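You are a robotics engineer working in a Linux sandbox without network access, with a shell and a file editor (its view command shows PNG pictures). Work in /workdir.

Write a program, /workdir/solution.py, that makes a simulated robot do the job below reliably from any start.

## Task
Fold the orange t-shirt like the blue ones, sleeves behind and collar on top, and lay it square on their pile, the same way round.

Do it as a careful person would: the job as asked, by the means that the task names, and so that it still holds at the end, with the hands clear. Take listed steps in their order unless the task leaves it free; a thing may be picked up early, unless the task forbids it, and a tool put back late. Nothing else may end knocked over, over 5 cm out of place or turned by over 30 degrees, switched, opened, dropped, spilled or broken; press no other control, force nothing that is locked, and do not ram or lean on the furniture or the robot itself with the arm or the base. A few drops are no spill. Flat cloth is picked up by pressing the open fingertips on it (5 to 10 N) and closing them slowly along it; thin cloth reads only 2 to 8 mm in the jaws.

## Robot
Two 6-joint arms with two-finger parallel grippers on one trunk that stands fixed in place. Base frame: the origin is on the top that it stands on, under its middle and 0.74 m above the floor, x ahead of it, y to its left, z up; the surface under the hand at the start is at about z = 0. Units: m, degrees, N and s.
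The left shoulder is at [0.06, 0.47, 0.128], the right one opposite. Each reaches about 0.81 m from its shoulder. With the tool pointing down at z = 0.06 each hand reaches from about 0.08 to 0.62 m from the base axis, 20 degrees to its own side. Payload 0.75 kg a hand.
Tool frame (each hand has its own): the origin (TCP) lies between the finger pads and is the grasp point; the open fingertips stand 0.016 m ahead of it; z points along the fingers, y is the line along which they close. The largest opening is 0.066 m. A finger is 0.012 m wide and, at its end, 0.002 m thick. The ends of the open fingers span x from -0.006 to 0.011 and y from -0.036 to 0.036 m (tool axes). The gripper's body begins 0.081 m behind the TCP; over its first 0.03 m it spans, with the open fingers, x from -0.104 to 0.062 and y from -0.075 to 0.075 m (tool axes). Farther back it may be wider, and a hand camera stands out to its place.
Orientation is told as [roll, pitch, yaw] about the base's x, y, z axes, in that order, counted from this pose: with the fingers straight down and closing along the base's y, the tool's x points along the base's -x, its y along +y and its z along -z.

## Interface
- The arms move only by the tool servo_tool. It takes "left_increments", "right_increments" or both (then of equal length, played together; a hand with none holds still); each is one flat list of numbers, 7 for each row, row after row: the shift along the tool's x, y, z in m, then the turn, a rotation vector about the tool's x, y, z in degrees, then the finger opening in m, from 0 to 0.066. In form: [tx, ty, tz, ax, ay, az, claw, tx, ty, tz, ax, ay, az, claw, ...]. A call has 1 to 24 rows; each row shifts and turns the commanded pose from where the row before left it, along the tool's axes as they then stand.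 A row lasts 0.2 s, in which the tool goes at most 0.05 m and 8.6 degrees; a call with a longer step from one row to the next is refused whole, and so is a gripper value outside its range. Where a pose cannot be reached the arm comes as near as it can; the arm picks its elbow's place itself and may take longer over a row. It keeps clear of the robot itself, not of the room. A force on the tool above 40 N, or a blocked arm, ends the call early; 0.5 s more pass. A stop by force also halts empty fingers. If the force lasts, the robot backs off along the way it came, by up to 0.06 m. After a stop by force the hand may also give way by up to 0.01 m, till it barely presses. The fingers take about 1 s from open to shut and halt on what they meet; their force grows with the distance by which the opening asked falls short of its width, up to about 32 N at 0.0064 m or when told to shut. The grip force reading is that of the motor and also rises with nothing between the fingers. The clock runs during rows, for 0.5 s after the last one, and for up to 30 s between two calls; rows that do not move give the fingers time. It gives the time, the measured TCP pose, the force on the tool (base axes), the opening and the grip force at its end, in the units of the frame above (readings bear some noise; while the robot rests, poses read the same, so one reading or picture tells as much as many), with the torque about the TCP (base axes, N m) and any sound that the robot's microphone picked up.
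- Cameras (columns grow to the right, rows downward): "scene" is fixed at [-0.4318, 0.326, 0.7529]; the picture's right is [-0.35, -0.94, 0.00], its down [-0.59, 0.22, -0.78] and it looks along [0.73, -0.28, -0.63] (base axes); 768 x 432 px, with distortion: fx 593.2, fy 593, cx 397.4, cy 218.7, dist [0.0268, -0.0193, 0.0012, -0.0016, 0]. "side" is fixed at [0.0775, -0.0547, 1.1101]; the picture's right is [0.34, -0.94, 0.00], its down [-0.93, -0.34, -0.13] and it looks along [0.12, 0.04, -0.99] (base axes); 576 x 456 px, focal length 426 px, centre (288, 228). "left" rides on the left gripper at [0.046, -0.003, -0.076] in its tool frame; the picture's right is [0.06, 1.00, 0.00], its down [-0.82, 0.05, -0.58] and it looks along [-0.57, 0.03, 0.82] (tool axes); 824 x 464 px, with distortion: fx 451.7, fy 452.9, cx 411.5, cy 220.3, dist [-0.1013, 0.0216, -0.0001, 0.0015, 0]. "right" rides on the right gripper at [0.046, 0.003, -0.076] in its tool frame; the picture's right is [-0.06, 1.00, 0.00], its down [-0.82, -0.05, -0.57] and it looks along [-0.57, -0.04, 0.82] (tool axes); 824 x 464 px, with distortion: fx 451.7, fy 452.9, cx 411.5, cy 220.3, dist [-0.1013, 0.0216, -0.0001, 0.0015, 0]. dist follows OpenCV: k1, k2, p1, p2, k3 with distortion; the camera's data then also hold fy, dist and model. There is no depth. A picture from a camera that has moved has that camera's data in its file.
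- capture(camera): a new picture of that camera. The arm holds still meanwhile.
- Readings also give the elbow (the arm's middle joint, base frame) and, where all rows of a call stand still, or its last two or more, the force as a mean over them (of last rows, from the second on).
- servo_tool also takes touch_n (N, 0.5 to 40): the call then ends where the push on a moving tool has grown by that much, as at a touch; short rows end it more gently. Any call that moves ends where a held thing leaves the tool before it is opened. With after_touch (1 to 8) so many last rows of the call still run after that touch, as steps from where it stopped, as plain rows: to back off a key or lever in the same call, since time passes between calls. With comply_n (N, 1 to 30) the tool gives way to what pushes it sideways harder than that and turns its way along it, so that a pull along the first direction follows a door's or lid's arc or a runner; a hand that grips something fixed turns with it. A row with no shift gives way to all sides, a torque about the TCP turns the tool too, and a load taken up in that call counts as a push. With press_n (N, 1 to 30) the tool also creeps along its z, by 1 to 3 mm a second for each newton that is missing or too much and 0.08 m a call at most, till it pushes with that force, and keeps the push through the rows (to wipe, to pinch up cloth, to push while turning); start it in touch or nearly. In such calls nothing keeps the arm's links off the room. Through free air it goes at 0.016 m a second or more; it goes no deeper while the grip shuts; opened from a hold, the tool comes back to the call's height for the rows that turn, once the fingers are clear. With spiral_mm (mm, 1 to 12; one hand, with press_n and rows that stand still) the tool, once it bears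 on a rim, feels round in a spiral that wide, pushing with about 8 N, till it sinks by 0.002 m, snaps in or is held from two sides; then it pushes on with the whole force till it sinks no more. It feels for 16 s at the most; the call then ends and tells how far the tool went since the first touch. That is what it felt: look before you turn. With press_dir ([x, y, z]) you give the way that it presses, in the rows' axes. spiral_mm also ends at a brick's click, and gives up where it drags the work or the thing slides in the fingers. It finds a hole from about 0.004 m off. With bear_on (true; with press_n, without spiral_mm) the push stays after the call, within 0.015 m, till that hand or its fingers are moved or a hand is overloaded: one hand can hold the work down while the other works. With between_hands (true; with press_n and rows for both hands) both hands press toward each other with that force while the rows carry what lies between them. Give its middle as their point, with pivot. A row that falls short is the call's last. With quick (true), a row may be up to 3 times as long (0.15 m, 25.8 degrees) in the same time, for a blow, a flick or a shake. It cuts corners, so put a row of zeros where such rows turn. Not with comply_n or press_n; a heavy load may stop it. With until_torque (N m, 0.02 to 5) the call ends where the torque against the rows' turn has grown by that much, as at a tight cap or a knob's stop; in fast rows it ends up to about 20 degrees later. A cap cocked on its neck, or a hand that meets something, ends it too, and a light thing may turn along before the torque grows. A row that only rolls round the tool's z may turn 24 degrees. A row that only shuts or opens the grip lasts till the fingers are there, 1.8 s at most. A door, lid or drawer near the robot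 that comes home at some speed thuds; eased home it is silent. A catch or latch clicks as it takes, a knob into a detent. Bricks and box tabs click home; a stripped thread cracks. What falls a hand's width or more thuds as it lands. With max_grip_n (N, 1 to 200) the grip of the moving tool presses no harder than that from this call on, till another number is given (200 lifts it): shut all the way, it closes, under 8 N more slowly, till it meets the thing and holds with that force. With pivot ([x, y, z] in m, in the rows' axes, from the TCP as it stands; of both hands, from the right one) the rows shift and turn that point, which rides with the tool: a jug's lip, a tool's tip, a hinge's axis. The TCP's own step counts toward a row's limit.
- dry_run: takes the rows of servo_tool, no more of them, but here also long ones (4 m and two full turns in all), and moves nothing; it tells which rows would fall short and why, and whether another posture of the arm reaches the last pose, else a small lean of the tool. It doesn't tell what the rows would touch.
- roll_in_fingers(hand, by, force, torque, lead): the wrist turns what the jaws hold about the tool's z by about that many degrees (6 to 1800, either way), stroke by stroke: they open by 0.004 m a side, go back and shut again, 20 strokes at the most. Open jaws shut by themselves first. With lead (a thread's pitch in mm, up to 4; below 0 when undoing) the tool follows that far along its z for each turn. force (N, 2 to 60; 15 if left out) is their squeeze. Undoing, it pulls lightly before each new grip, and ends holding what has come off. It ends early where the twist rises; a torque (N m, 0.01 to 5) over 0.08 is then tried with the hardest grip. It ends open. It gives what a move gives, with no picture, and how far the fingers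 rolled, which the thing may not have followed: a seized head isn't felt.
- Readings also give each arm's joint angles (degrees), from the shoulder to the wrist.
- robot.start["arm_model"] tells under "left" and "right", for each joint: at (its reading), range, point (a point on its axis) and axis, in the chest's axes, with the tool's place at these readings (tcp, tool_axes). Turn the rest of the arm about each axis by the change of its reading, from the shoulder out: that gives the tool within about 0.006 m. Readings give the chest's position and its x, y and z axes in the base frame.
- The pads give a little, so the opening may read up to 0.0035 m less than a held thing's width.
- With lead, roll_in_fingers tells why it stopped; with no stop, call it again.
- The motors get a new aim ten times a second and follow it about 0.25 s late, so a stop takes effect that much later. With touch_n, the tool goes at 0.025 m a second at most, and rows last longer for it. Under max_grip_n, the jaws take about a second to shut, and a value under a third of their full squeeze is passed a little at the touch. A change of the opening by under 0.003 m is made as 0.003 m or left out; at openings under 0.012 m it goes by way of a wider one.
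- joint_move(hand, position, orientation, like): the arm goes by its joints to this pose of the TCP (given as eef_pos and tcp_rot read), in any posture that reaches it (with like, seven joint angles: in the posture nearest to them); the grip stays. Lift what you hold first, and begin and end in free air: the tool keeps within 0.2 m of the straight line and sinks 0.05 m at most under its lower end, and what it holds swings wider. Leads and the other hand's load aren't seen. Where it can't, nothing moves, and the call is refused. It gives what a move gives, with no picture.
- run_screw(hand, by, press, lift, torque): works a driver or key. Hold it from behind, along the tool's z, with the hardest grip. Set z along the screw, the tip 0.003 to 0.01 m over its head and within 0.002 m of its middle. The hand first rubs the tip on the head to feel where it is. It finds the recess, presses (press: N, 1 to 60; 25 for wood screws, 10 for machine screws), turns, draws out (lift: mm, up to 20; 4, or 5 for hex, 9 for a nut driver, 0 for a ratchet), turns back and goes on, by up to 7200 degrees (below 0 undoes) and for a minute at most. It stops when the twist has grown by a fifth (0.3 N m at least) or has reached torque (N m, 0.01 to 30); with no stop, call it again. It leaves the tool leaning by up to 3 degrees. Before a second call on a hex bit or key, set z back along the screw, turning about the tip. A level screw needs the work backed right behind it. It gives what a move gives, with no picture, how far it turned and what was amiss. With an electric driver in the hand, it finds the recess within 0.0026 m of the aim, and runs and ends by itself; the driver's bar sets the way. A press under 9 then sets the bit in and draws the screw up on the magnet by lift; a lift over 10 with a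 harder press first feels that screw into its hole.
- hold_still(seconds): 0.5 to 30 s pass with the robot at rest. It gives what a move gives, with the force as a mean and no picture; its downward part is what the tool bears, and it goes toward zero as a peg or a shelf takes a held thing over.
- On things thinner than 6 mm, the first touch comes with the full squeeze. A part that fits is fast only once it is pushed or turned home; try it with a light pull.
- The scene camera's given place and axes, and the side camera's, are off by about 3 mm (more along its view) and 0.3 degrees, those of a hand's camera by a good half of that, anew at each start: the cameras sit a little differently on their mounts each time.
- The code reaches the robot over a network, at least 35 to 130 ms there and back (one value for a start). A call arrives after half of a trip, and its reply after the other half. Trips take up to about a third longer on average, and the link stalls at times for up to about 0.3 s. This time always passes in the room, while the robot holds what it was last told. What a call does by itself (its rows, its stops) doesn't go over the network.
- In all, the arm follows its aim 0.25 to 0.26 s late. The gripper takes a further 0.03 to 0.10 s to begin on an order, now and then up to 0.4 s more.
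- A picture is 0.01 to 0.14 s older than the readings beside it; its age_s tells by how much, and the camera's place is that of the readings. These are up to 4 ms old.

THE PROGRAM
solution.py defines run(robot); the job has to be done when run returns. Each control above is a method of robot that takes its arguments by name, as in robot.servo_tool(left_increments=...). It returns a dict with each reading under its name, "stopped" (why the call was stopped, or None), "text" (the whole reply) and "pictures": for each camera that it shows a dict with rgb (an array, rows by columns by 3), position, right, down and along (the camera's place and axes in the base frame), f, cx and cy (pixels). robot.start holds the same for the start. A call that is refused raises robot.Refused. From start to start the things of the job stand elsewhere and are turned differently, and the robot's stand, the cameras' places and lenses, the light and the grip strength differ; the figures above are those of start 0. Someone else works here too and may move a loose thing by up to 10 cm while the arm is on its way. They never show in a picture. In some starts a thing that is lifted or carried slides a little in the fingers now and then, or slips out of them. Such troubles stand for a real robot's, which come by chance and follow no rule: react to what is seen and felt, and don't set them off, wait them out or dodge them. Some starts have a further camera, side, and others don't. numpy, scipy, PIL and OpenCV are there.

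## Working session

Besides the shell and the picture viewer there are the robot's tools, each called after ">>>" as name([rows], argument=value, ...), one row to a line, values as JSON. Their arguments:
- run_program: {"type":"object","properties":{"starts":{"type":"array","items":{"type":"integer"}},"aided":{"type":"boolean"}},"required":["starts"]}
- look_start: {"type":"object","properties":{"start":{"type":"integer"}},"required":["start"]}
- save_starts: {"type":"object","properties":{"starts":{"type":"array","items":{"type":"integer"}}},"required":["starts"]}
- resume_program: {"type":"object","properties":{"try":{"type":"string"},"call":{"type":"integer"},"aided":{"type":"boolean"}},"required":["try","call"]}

Start 0 reads:
time: 0.0
left_eef_pos: [0.2845, 0.3695, 0.304]
left_tcp_rot: [0.4, 1.0, -0.1]
left_wrist_force: [1.0, 0.4, -0.1]
left_wrist_torque: [-0.03, 0.0, -0.01]
left_opening: 0.066
left_gripper_force: 0.1
left_joint angles: [24.1, -19.0, 0.0, 95.0, 0.1, 105.1, 23.9]
left_elbow: [0.022, 0.4869, 0.4309]
right_eef_pos: [0.3947, -0.4696, 0.2023]
right_tcp_rot: [-0.1, 1.1, 0.4]
right_wrist_force: [-0.6, -0.7, -0.8]
right_wrist_torque: [0.02, -0.02, -0.02]
right_opening: 0.066
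right_gripper_force: 0.0
right_joint angles: [0.2, -3.7, 0.0, 99.3, -0.2, 85.6, -0.3]
right_elbow: [0.0999, -0.4701, 0.431]
chest position: [-0.0001, -0.0001, 0.128]
chest axes: [[1.0, 0.0, 0.0], [0.0, 1.0, 0.0], [0.0, 0.0, 1.0]]
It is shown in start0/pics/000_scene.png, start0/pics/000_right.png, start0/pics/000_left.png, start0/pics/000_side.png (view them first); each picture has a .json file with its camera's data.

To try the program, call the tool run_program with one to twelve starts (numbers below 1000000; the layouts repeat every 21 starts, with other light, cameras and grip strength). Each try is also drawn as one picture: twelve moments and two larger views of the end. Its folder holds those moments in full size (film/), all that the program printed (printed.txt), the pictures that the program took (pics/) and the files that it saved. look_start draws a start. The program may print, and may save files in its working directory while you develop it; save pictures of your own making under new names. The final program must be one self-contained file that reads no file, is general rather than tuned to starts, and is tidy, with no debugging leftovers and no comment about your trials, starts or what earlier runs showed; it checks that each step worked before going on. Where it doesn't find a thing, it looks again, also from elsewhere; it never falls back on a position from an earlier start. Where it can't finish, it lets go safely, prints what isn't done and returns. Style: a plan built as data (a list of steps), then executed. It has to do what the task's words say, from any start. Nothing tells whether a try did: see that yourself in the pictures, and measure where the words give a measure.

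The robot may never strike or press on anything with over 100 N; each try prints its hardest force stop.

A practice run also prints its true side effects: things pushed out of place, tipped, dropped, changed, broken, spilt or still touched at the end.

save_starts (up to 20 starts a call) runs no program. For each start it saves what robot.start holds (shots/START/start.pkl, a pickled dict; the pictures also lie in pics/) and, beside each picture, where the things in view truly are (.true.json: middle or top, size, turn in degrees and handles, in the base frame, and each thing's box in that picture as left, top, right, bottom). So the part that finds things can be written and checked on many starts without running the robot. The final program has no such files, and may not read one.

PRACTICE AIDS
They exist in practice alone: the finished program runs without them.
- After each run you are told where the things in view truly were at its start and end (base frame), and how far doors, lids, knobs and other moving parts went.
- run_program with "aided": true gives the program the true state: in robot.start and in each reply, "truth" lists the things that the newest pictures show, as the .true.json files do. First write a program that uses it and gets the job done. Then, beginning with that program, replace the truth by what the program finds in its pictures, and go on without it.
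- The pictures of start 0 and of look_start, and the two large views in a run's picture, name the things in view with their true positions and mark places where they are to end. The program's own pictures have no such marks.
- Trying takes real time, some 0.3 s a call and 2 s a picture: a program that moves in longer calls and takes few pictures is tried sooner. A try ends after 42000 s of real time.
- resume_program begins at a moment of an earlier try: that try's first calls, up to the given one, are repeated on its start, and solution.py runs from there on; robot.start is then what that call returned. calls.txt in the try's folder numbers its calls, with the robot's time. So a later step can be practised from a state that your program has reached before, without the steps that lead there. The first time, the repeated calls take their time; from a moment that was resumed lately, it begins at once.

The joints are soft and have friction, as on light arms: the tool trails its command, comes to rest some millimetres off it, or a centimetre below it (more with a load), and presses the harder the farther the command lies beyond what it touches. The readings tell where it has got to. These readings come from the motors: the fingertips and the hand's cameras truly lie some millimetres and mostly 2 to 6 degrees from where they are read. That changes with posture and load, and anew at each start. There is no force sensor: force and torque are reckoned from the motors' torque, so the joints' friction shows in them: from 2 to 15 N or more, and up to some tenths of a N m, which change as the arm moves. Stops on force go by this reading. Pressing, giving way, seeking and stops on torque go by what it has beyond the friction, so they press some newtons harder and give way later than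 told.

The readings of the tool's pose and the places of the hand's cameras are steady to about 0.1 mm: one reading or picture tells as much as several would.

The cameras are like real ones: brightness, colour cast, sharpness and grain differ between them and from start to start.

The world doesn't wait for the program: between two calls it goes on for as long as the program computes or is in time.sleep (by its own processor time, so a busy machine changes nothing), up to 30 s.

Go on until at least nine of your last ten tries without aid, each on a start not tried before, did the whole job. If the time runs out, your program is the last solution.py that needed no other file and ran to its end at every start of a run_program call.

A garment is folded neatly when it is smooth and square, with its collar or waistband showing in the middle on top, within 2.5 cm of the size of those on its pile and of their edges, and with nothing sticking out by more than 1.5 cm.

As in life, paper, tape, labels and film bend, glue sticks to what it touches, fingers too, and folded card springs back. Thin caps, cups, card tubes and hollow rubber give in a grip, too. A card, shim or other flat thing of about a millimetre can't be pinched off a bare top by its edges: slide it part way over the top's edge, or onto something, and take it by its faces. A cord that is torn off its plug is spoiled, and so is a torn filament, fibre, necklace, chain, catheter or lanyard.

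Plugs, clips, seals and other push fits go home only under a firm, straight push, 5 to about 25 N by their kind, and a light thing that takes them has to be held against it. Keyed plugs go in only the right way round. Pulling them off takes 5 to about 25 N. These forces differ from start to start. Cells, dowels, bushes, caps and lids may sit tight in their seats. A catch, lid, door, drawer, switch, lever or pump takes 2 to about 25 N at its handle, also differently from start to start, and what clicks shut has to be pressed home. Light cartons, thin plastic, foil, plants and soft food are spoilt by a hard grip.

```bash
cd /workdir; ls -laR . | head -50; cat start0/pics/*.json; nproc; free -g; python3 -c "import numpy, scipy, cv2, PIL; print(numpy.__version__, scipy.__version__, cv2.__version__, PIL.__version__)"; python3 --version
```

```text
.:
total 16
drwxr-xr-x  4 agent agent 4096 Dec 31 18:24 .
drwxr-xr-x 22 root  root  4096 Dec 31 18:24 ..
drwxr-xr-x  2 agent agent 4096 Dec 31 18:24 pics
drwxr-xr-x  3 agent agent 4096 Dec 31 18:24 start0

./pics:
total 8
drwxr-xr-x 2 agent agent 4096 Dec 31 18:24 .
drwxr-xr-x 4 agent agent 4096 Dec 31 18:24 ..

./start0:
total 12
drwxr-xr-x 3 agent agent 4096 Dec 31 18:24 .
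drwxr-xr-x 4 agent agent 4096 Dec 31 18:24 ..
drwxr-xr-x 2 agent agent 4096 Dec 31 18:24 pics

./start0/pics:
total 1656
drwxr-xr-x 2 agent agent   4096 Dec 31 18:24 .
drwxr-xr-x 3 agent agent   4096 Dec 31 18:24 ..
-rw-r--r-- 1 agent agent    277 Jan  1  1970 000_left.json
-rw-r--r-- 1 agent agent 337424 Jan  1  1970 000_left.png
-rw-r--r-- 1 agent agent    278 Jan  1  1970 000_right.json
-rw-r--r-- 1 agent agent 509129 Jan  1  1970 000_right.png
-rw-r--r-- 1 agent agent    278 Jan  1  1970 000_scene.json
-rw-r--r-- 1 agent agent 400770 Jan  1  1970 000_scene.png
-rw-r--r-- 1 agent agent    199 Jan  1  1970 000_side.json
-rw-r--r-- 1 agent agent 416727 Jan  1  1970 000_side.png
{"position": [0.2392, 0.3662, 0.3806], "right": [-0.0558, 0.9984, 0.0067], "down": [0.8271, 0.0425, 0.5605], "along": [0.5593, 0.0368, -0.8282], "f": 451.7, "cx": 411.5, "cy": 220.3, "fy": 452.9, "dist": [-0.1013, 0.0216, -0.0001, 0.0015, 0], "model": "radial", "age_s": 0.031}{"position": [0.35, -0.4668, 0.2787], "right": [0.0543, 0.9985, -0.0049], "down": [0.8289, -0.0424, 0.5579], "along": [0.5569, -0.0344, -0.8299], "f": 451.7, "cx": 411.5, "cy": 220.3, "fy": 452.9, "dist": [-0.1013, 0.0216, -0.0001, 0.0015, 0], "model": "radial", "age_s": 0.033}{"position": [-0.4318, 0.326, 0.7529], "right": [-0.3539, -0.9353, 0.0], "down": [-0.5885, 0.2227, -0.7772], "along": [0.7269, -0.2751, -0.6293], "f": 593.2, "cx": 397.4, "cy": 218.7, "fy": 593.0, "dist": [0.0268, -0.0193, 0.0012, -0.0016, 0], "model": "radial", "age_s": 0.106}{"position": [0.0775, -0.0547, 1.1101], "right": [0.3427, -0.9395, 0.0], "down": [-0.9314, -0.3397, -0.1304], "along": [0.1225, 0.0447, -0.9915], "f": 425.6, "cx": 288.0, "cy": 228.0, "age_s": 0.068}2
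               total        used        free      shared  buff/cache   available
Mem:               3           0           3           0           0           3
Swap:              0           0           0
2.3.5 1.16.1 4.12.0 12.3.0
Python 3.13.15
```

View /workdir/start0/pics/000_scene.png

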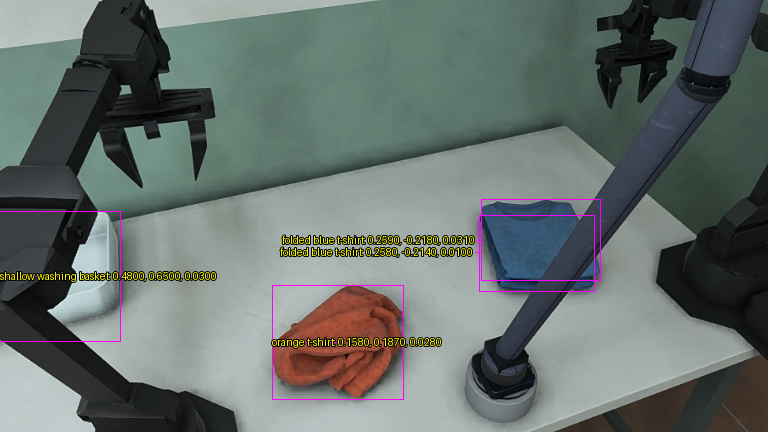

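View /workdir/start0/pics/000_side.png

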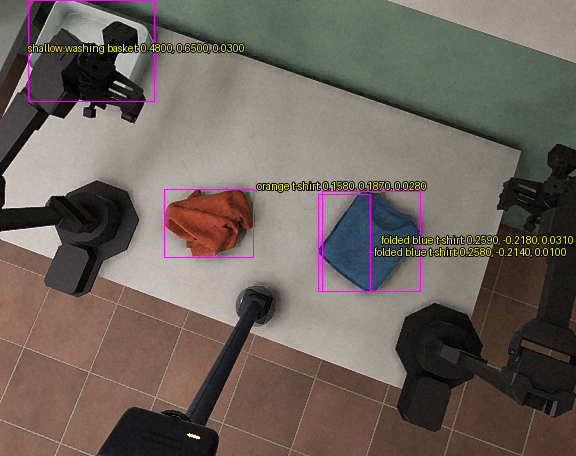

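View /workdir/start0/pics/000_left.png

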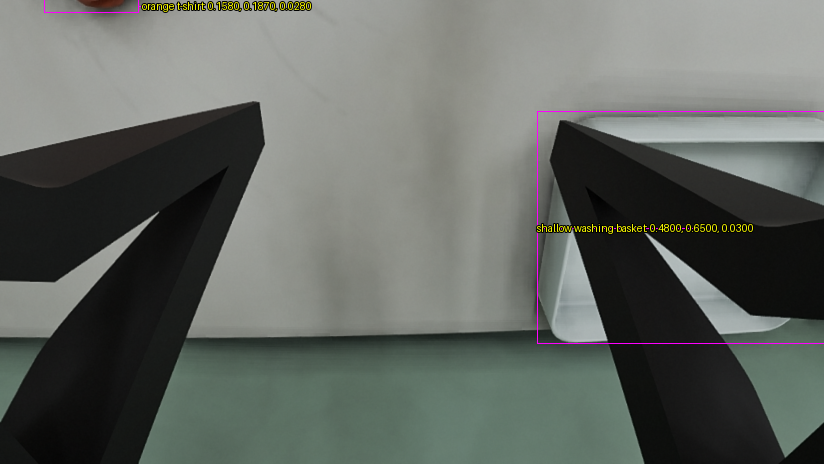

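View /workdir/start0/pics/000_right.png

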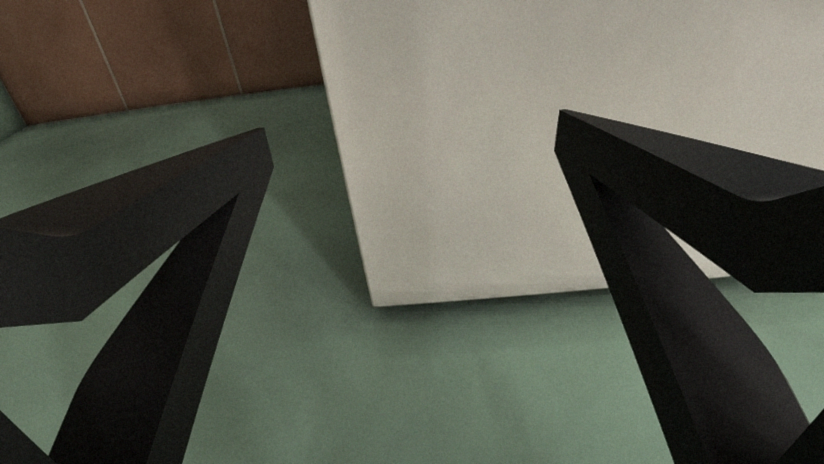

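>>> save_starts(starts=[0,1,2,3,4,5,6,7,8,9,10,11,12,13,14,15,16,17,18,19])

```text
shots/0: start.pkl, pics/000_scene.true.json, pics/000_right.true.json, pics/000_left.true.json, pics/000_side.true.json
shots/1: start.pkl, pics/000_scene.true.json, pics/000_right.true.json, pics/000_left.true.json, pics/000_side.true.json
shots/2: start.pkl, pics/000_scene.true.json, pics/000_right.true.json, pics/000_left.true.json, pics/000_side.true.json
shots/3: start.pkl, pics/000_scene.true.json, pics/000_right.true.json, pics/000_left.true.json, pics/000_side.true.json
shots/4: start.pkl, pics/000_scene.true.json, pics/000_right.true.json, pics/000_left.true.json, pics/000_side.true.json
shots/5: start.pkl, pics/000_scene.true.json, pics/000_right.true.json, pics/000_left.true.json, pics/000_side.true.json
shots/6: start.pkl, pics/000_scene.true.json, pics/000_right.true.json, pics/000_left.true.json, pics/000_side.true.json
shots/7: start.pkl, pics/000_scene.true.json, pics/000_right.true.json, pics/000_left.true.json, pics/000_side.true.json
shots/8: start.pkl, pics/000_scene.true.json, pics/000_right.true.json, pics/000_left.true.json, pics/000_side.true.json
shots/9: start.pkl, pics/000_scene.true.json, pics/000_right.true.json, pics/000_left.true.json, pics/000_side.true.json
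shots/10: start.pkl, pics/000_scene.true.json, pics/000_right.true.json, pics/000_left.true.json, pics/000_side.true.json
shots/11: start.pkl, pics/000_scene.true.json, pics/000_right.true.json, pics/000_left.true.json, pics/000_side.true.json
shots/12: start.pkl, pics/000_scene.true.json, pics/000_right.true.json, pics/000_left.true.json, pics/000_side.true.json
shots/13: start.pkl, pics/000_scene.true.json, pics/000_right.true.json, pics/000_left.true.json, pics/000_side.true.json
shots/14: start.pkl, pics/000_scene.true.json, pics/000_right.true.json, pics/000_left.true.json, pics/000_side.true.json
shots/15: start.pkl, pics/000_scene.true.json, pics/000_right.true.json, pics/000_left.true.json, pics/000_side.true.json
shots/16: start.pkl, pics/000_scene.true.json, pics/000_right.true.json, pics/000_left.true.json, pics/000_side.true.json
shots/17: start.pkl, pics/000_scene.true.json, pics/000_right.true.json, pics/000_left.true.json, pics/000_side.true.json
shots/18: start.pkl, pics/000_scene.true.json, pics/000_right.true.json, pics/000_left.true.json, pics/000_side.true.json
shots/19: start.pkl, pics/000_scene.true.json, pics/000_right.true.json, pics/000_left.true.json, pics/000_side.true.json
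```

>>> save_starts(starts=[20,21,22,23,42])

```text
shots/20: start.pkl, pics/000_scene.true.json, pics/000_right.true.json, pics/000_left.true.json, pics/000_side.true.json
shots/21: start.pkl, pics/000_scene.true.json, pics/000_right.true.json, pics/000_left.true.json, pics/000_side.true.json
shots/22: start.pkl, pics/000_scene.true.json, pics/000_right.true.json, pics/000_left.true.json, pics/000_side.true.json
shots/23: start.pkl, pics/000_scene.true.json, pics/000_right.true.json, pics/000_left.true.json, pics/000_side.true.json
shots/42: start.pkl, pics/000_scene.true.json, pics/000_right.true.json, pics/000_left.true.json, pics/000_side.true.json
```

```bash
cd /workdir; ls shots/0 shots/0/pics; cat shots/0/pics/000_scene.true.json; echo; python3 -c "
import pickle, numpy as np
d=pickle.load(open('shots/0/start.pkl','rb'))
for k,v in d.items():
    if k=='pictures':
        for c,p in v.items(): print(c,{a:(b if a!='rgb' else b.shape) for a,b in p.items()})
    else: print(k,repr(v))
"
```

```text
shots/0:
pics
start.pkl

shots/0/pics:
000_left.json
000_left.png
000_left.true.json
000_right.json
000_right.png
000_right.true.json
000_scene.json
000_scene.png
000_scene.true.json
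000_side.json
000_side.png
000_side.true.json
{"time_s": 0.0, "things": [{"name": "orange t-shirt", "centre": [0.158, 0.187, 0.028], "corners": [[0.187, 0.079, 0.012], [0.265, 0.153, 0.001], [0.125, 0.298, 0.023], [0.06, 0.198, 0.007]], "top_z": 0.071, "own_corners": [[0.125, 0.147, 0.002], [0.131, 0.208, 0.002], [0.089, 0.219, 0.01], [0.189, 0.125, 0.001]], "lies_open": 0.2, "neck": [0.211, 0.22, 0.016], "box": [272, 285, 403, 399]}, {"name": "folded blue t-shirt", "centre": [0.259, -0.218, 0.031], "size": [0.189, 0.229, 0.021], "yaw": -107.0, "tilt": 0, "foot_top_z": [0.021, 0.042], "box": [481, 199, 600, 280]}, {"name": "folded blue t-shirt", "centre": [0.258, -0.214, 0.01], "size": [0.189, 0.229, 0.021], "yaw": -109.0, "tilt": 0, "foot_top_z": [-0.002, 0.022], "box": [479, 215, 594, 291]}, {"name": "shallow washing basket", "centre": [0.48, 0.65, 0.03], "size": [0.27, 0.22, 0.06], "yaw": -90.0, "tilt": 0, "foot_top_z": [0.0, 0.06], "box": [-4, 211, 120, 341]}]}
stopped None
text 'time: 0.0\nleft_eef_pos: [0.2845, 0.3695, 0.304]\nleft_tcp_rot: [0.4, 1.0, -0.1]\nleft_wrist_force: [1.0, 0.4, -0.1]\nleft_wrist_torque: [-0.03, 0.0, -0.01]\nleft_opening: 0.066\nleft_gripper_force: 0.1\nleft_joint angles: [24.1, -19.0, 0.0, 95.0, 0.1, 105.1, 23.9]\nleft_elbow: [0.022, 0.4869, 0.4309]\nright_eef_pos: [0.3947, -0.4696, 0.2023]\nright_tcp_rot: [-0.1, 1.1, 0.4]\nright_wrist_force: [-0.6, -0.7, -0.8]\nright_wrist_torque: [0.02, -0.02, -0.02]\nright_opening: 0.066\nright_gripper_force: 0.0\nright_joint angles: [0.2, -3.7, 0.0, 99.3, -0.2, 85.6, -0.3]\nright_elbow: [0.0999, -0.4701, 0.431]\nchest position: [-0.0001, -0.0001, 0.128]\nchest axes: [[1.0, 0.0, 0.0], [0.0, 1.0, 0.0], [0.0, 0.0, 1.0]]'
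time 0.0
left_eef_pos [0.2845, 0.3695, 0.304]
left_tcp_rot [0.4, 1.0, -0.1]
left_wrist_force [1.0, 0.4, -0.1]
left_wrist_torque [-0.03, 0.0, -0.01]
left_opening 0.066
left_gripper_force 0.1
left_joint angles [24.1, -19.0, 0.0, 95.0, 0.1, 105.1, 23.9]
left_elbow [0.022, 0.4869, 0.4309]
right_eef_pos [0.3947, -0.4696, 0.2023]
right_tcp_rot [-0.1, 1.1, 0.4]
right_wrist_force [-0.6, -0.7, -0.8]
right_wrist_torque [0.02, -0.02, -0.02]
right_opening 0.066
right_gripper_force 0.0
right_joint angles [0.2, -3.7, 0.0, 99.3, -0.2, 85.6, -0.3]
right_elbow [0.0999, -0.4701, 0.431]
chest position [-0.0001, -0.0001, 0.128]
chest axes [[1.0, 0.0, 0.0], [0.0, 1.0, 0.0], [0.0, 0.0, 1.0]]
scene {'position': array([-0.4318,  0.326 ,  0.7529]), 'right': array([-0.3539, -0.9353,  0.    ]), 'down': array([-0.5885,  0.2227, -0.7772]), 'along': array([ 0.7269, -0.2751, -0.6293]), 'f': 593.2, 'cx': 397.4, 'cy': 218.7, 'fy': 593.0, 'dist': array([ 0.0268, -0.0193,  0.0012, -0.0016,  0.    ]), 'model': 'radial', 'age_s': 0.106, 'rgb': (432, 768, 3)}
right {'position': array([ 0.35  , -0.4668,  0.2787]), 'right': array([ 0.0543,  0.9985, -0.0049]), 'down': array([ 0.8289, -0.0424,  0.5579]), 'along': array([ 0.5569, -0.0344, -0.8299]), 'f': 451.7, 'cx': 411.5, 'cy': 220.3, 'fy': 452.9, 'dist': array([-1.013e-01,  2.160e-02, -1.000e-04,  1.500e-03,  0.000e+00]), 'model': 'radial', 'age_s': 0.033, 'rgb': (464, 824, 3)}
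left {'position': array([0.2392, 0.3662, 0.3806]), 'right': array([-0.0558,  0.9984,  0.0067]), 'down': array([0.8271, 0.0425, 0.5605]), 'along': array([ 0.5593,  0.0368, -0.8282]), 'f': 451.7, 'cx': 411.5, 'cy': 220.3, 'fy': 452.9, 'dist': array([-1.013e-01,  2.160e-02, -1.000e-04,  1.500e-03,  0.000e+00]), 'model': 'radial', 'age_s': 0.031, 'rgb': (464, 824, 3)}
side {'position': array([ 0.0775, -0.0547,  1.1101]), 'right': array([ 0.3427, -0.9395,  0.    ]), 'down': array([-0.9314, -0.3397, -0.1304]), 'along': array([ 0.1225,  0.0447, -0.9915]), 'f': 425.6, 'cx': 288.0, 'cy': 228.0, 'age_s': 0.068, 'rgb': (456, 576, 3)}
arm_model {'left': {'at': [24.1, -18.99, 0.0, 94.98, 0.07, 105.09, 23.93], 'range': [[-175.0, 175.0], [-104.0, 70.0], [0.0, 0.0], [2.0, 178.0], [-175.0, 175.0], [-105.0, 126.0], [-175.0, 175.0]], 'point': [[0.06, 0.47, -0.048], [0.06, 0.47, 0.0], [0.06, 0.47, 0.0], [0.0223, 0.4869, 0.3031], [0.1994, 0.4076, 0.3515], [0.288, 0.368, 0.3757], [0.2861, 0.3687, 0.271]], 'axis': [[0.0, 0.0, -1.0], [0.4084, 0.9128, 0.0], [0.0, 0.0, 0.0], [0.4084, 0.9128, 0.0], [-0.8857, 0.3962, -0.2421], [0.4086, 0.9127, -0.0011], [0.0176, -0.0067, 0.9998]], 'slides': [False, False, False, False, False, False, False], 'tcp': [0.2845, 0.3693, 0.176], 'tool_axes': [[-0.9999, 0.0024, 0.0169], [0.0026, 1.0, 0.0066], [-0.0168, 0.0067, -0.9998]]}, 'right': {'at': [0.15, -3.68, 0.0, 99.3, -0.15, 85.56, -0.28], 'range': [[-175.0, 175.0], [-104.0, 70.0], [0.0, 0.0], [2.0, 178.0], [-175.0, 175.0], [-105.0, 126.0], [-175.0, 175.0]], 'point': [[0.06, -0.47, -0.048], [0.06, -0.47, 0.0], [0.06, -0.47, 0.0], [0.1002, -0.4699, 0.3032], [0.2992, -0.4694, 0.2837], [0.3987, -0.4691, 0.2739], [0.3966, -0.4694, 0.1691]], 'axis': [[0.0, 0.0, 1.0], [-0.0027, 1.0, 0.0], [0.0, 0.0, 0.0], [-0.0027, 1.0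, 0.0], [0.9952, 0.0027, -0.0979], [-0.0029, 1.0, -0.0026], [-0.0205, -0.0027, -0.9998]], 'slides': [False, False, False, False, False, False, False], 'tcp': [0.3947, -0.4696, 0.0742], 'tool_axes': [[-0.9998, -0.0069, 0.0197], [-0.007, 1.0, -0.0025], [-0.0197, -0.0027, -0.9998]]}}
```

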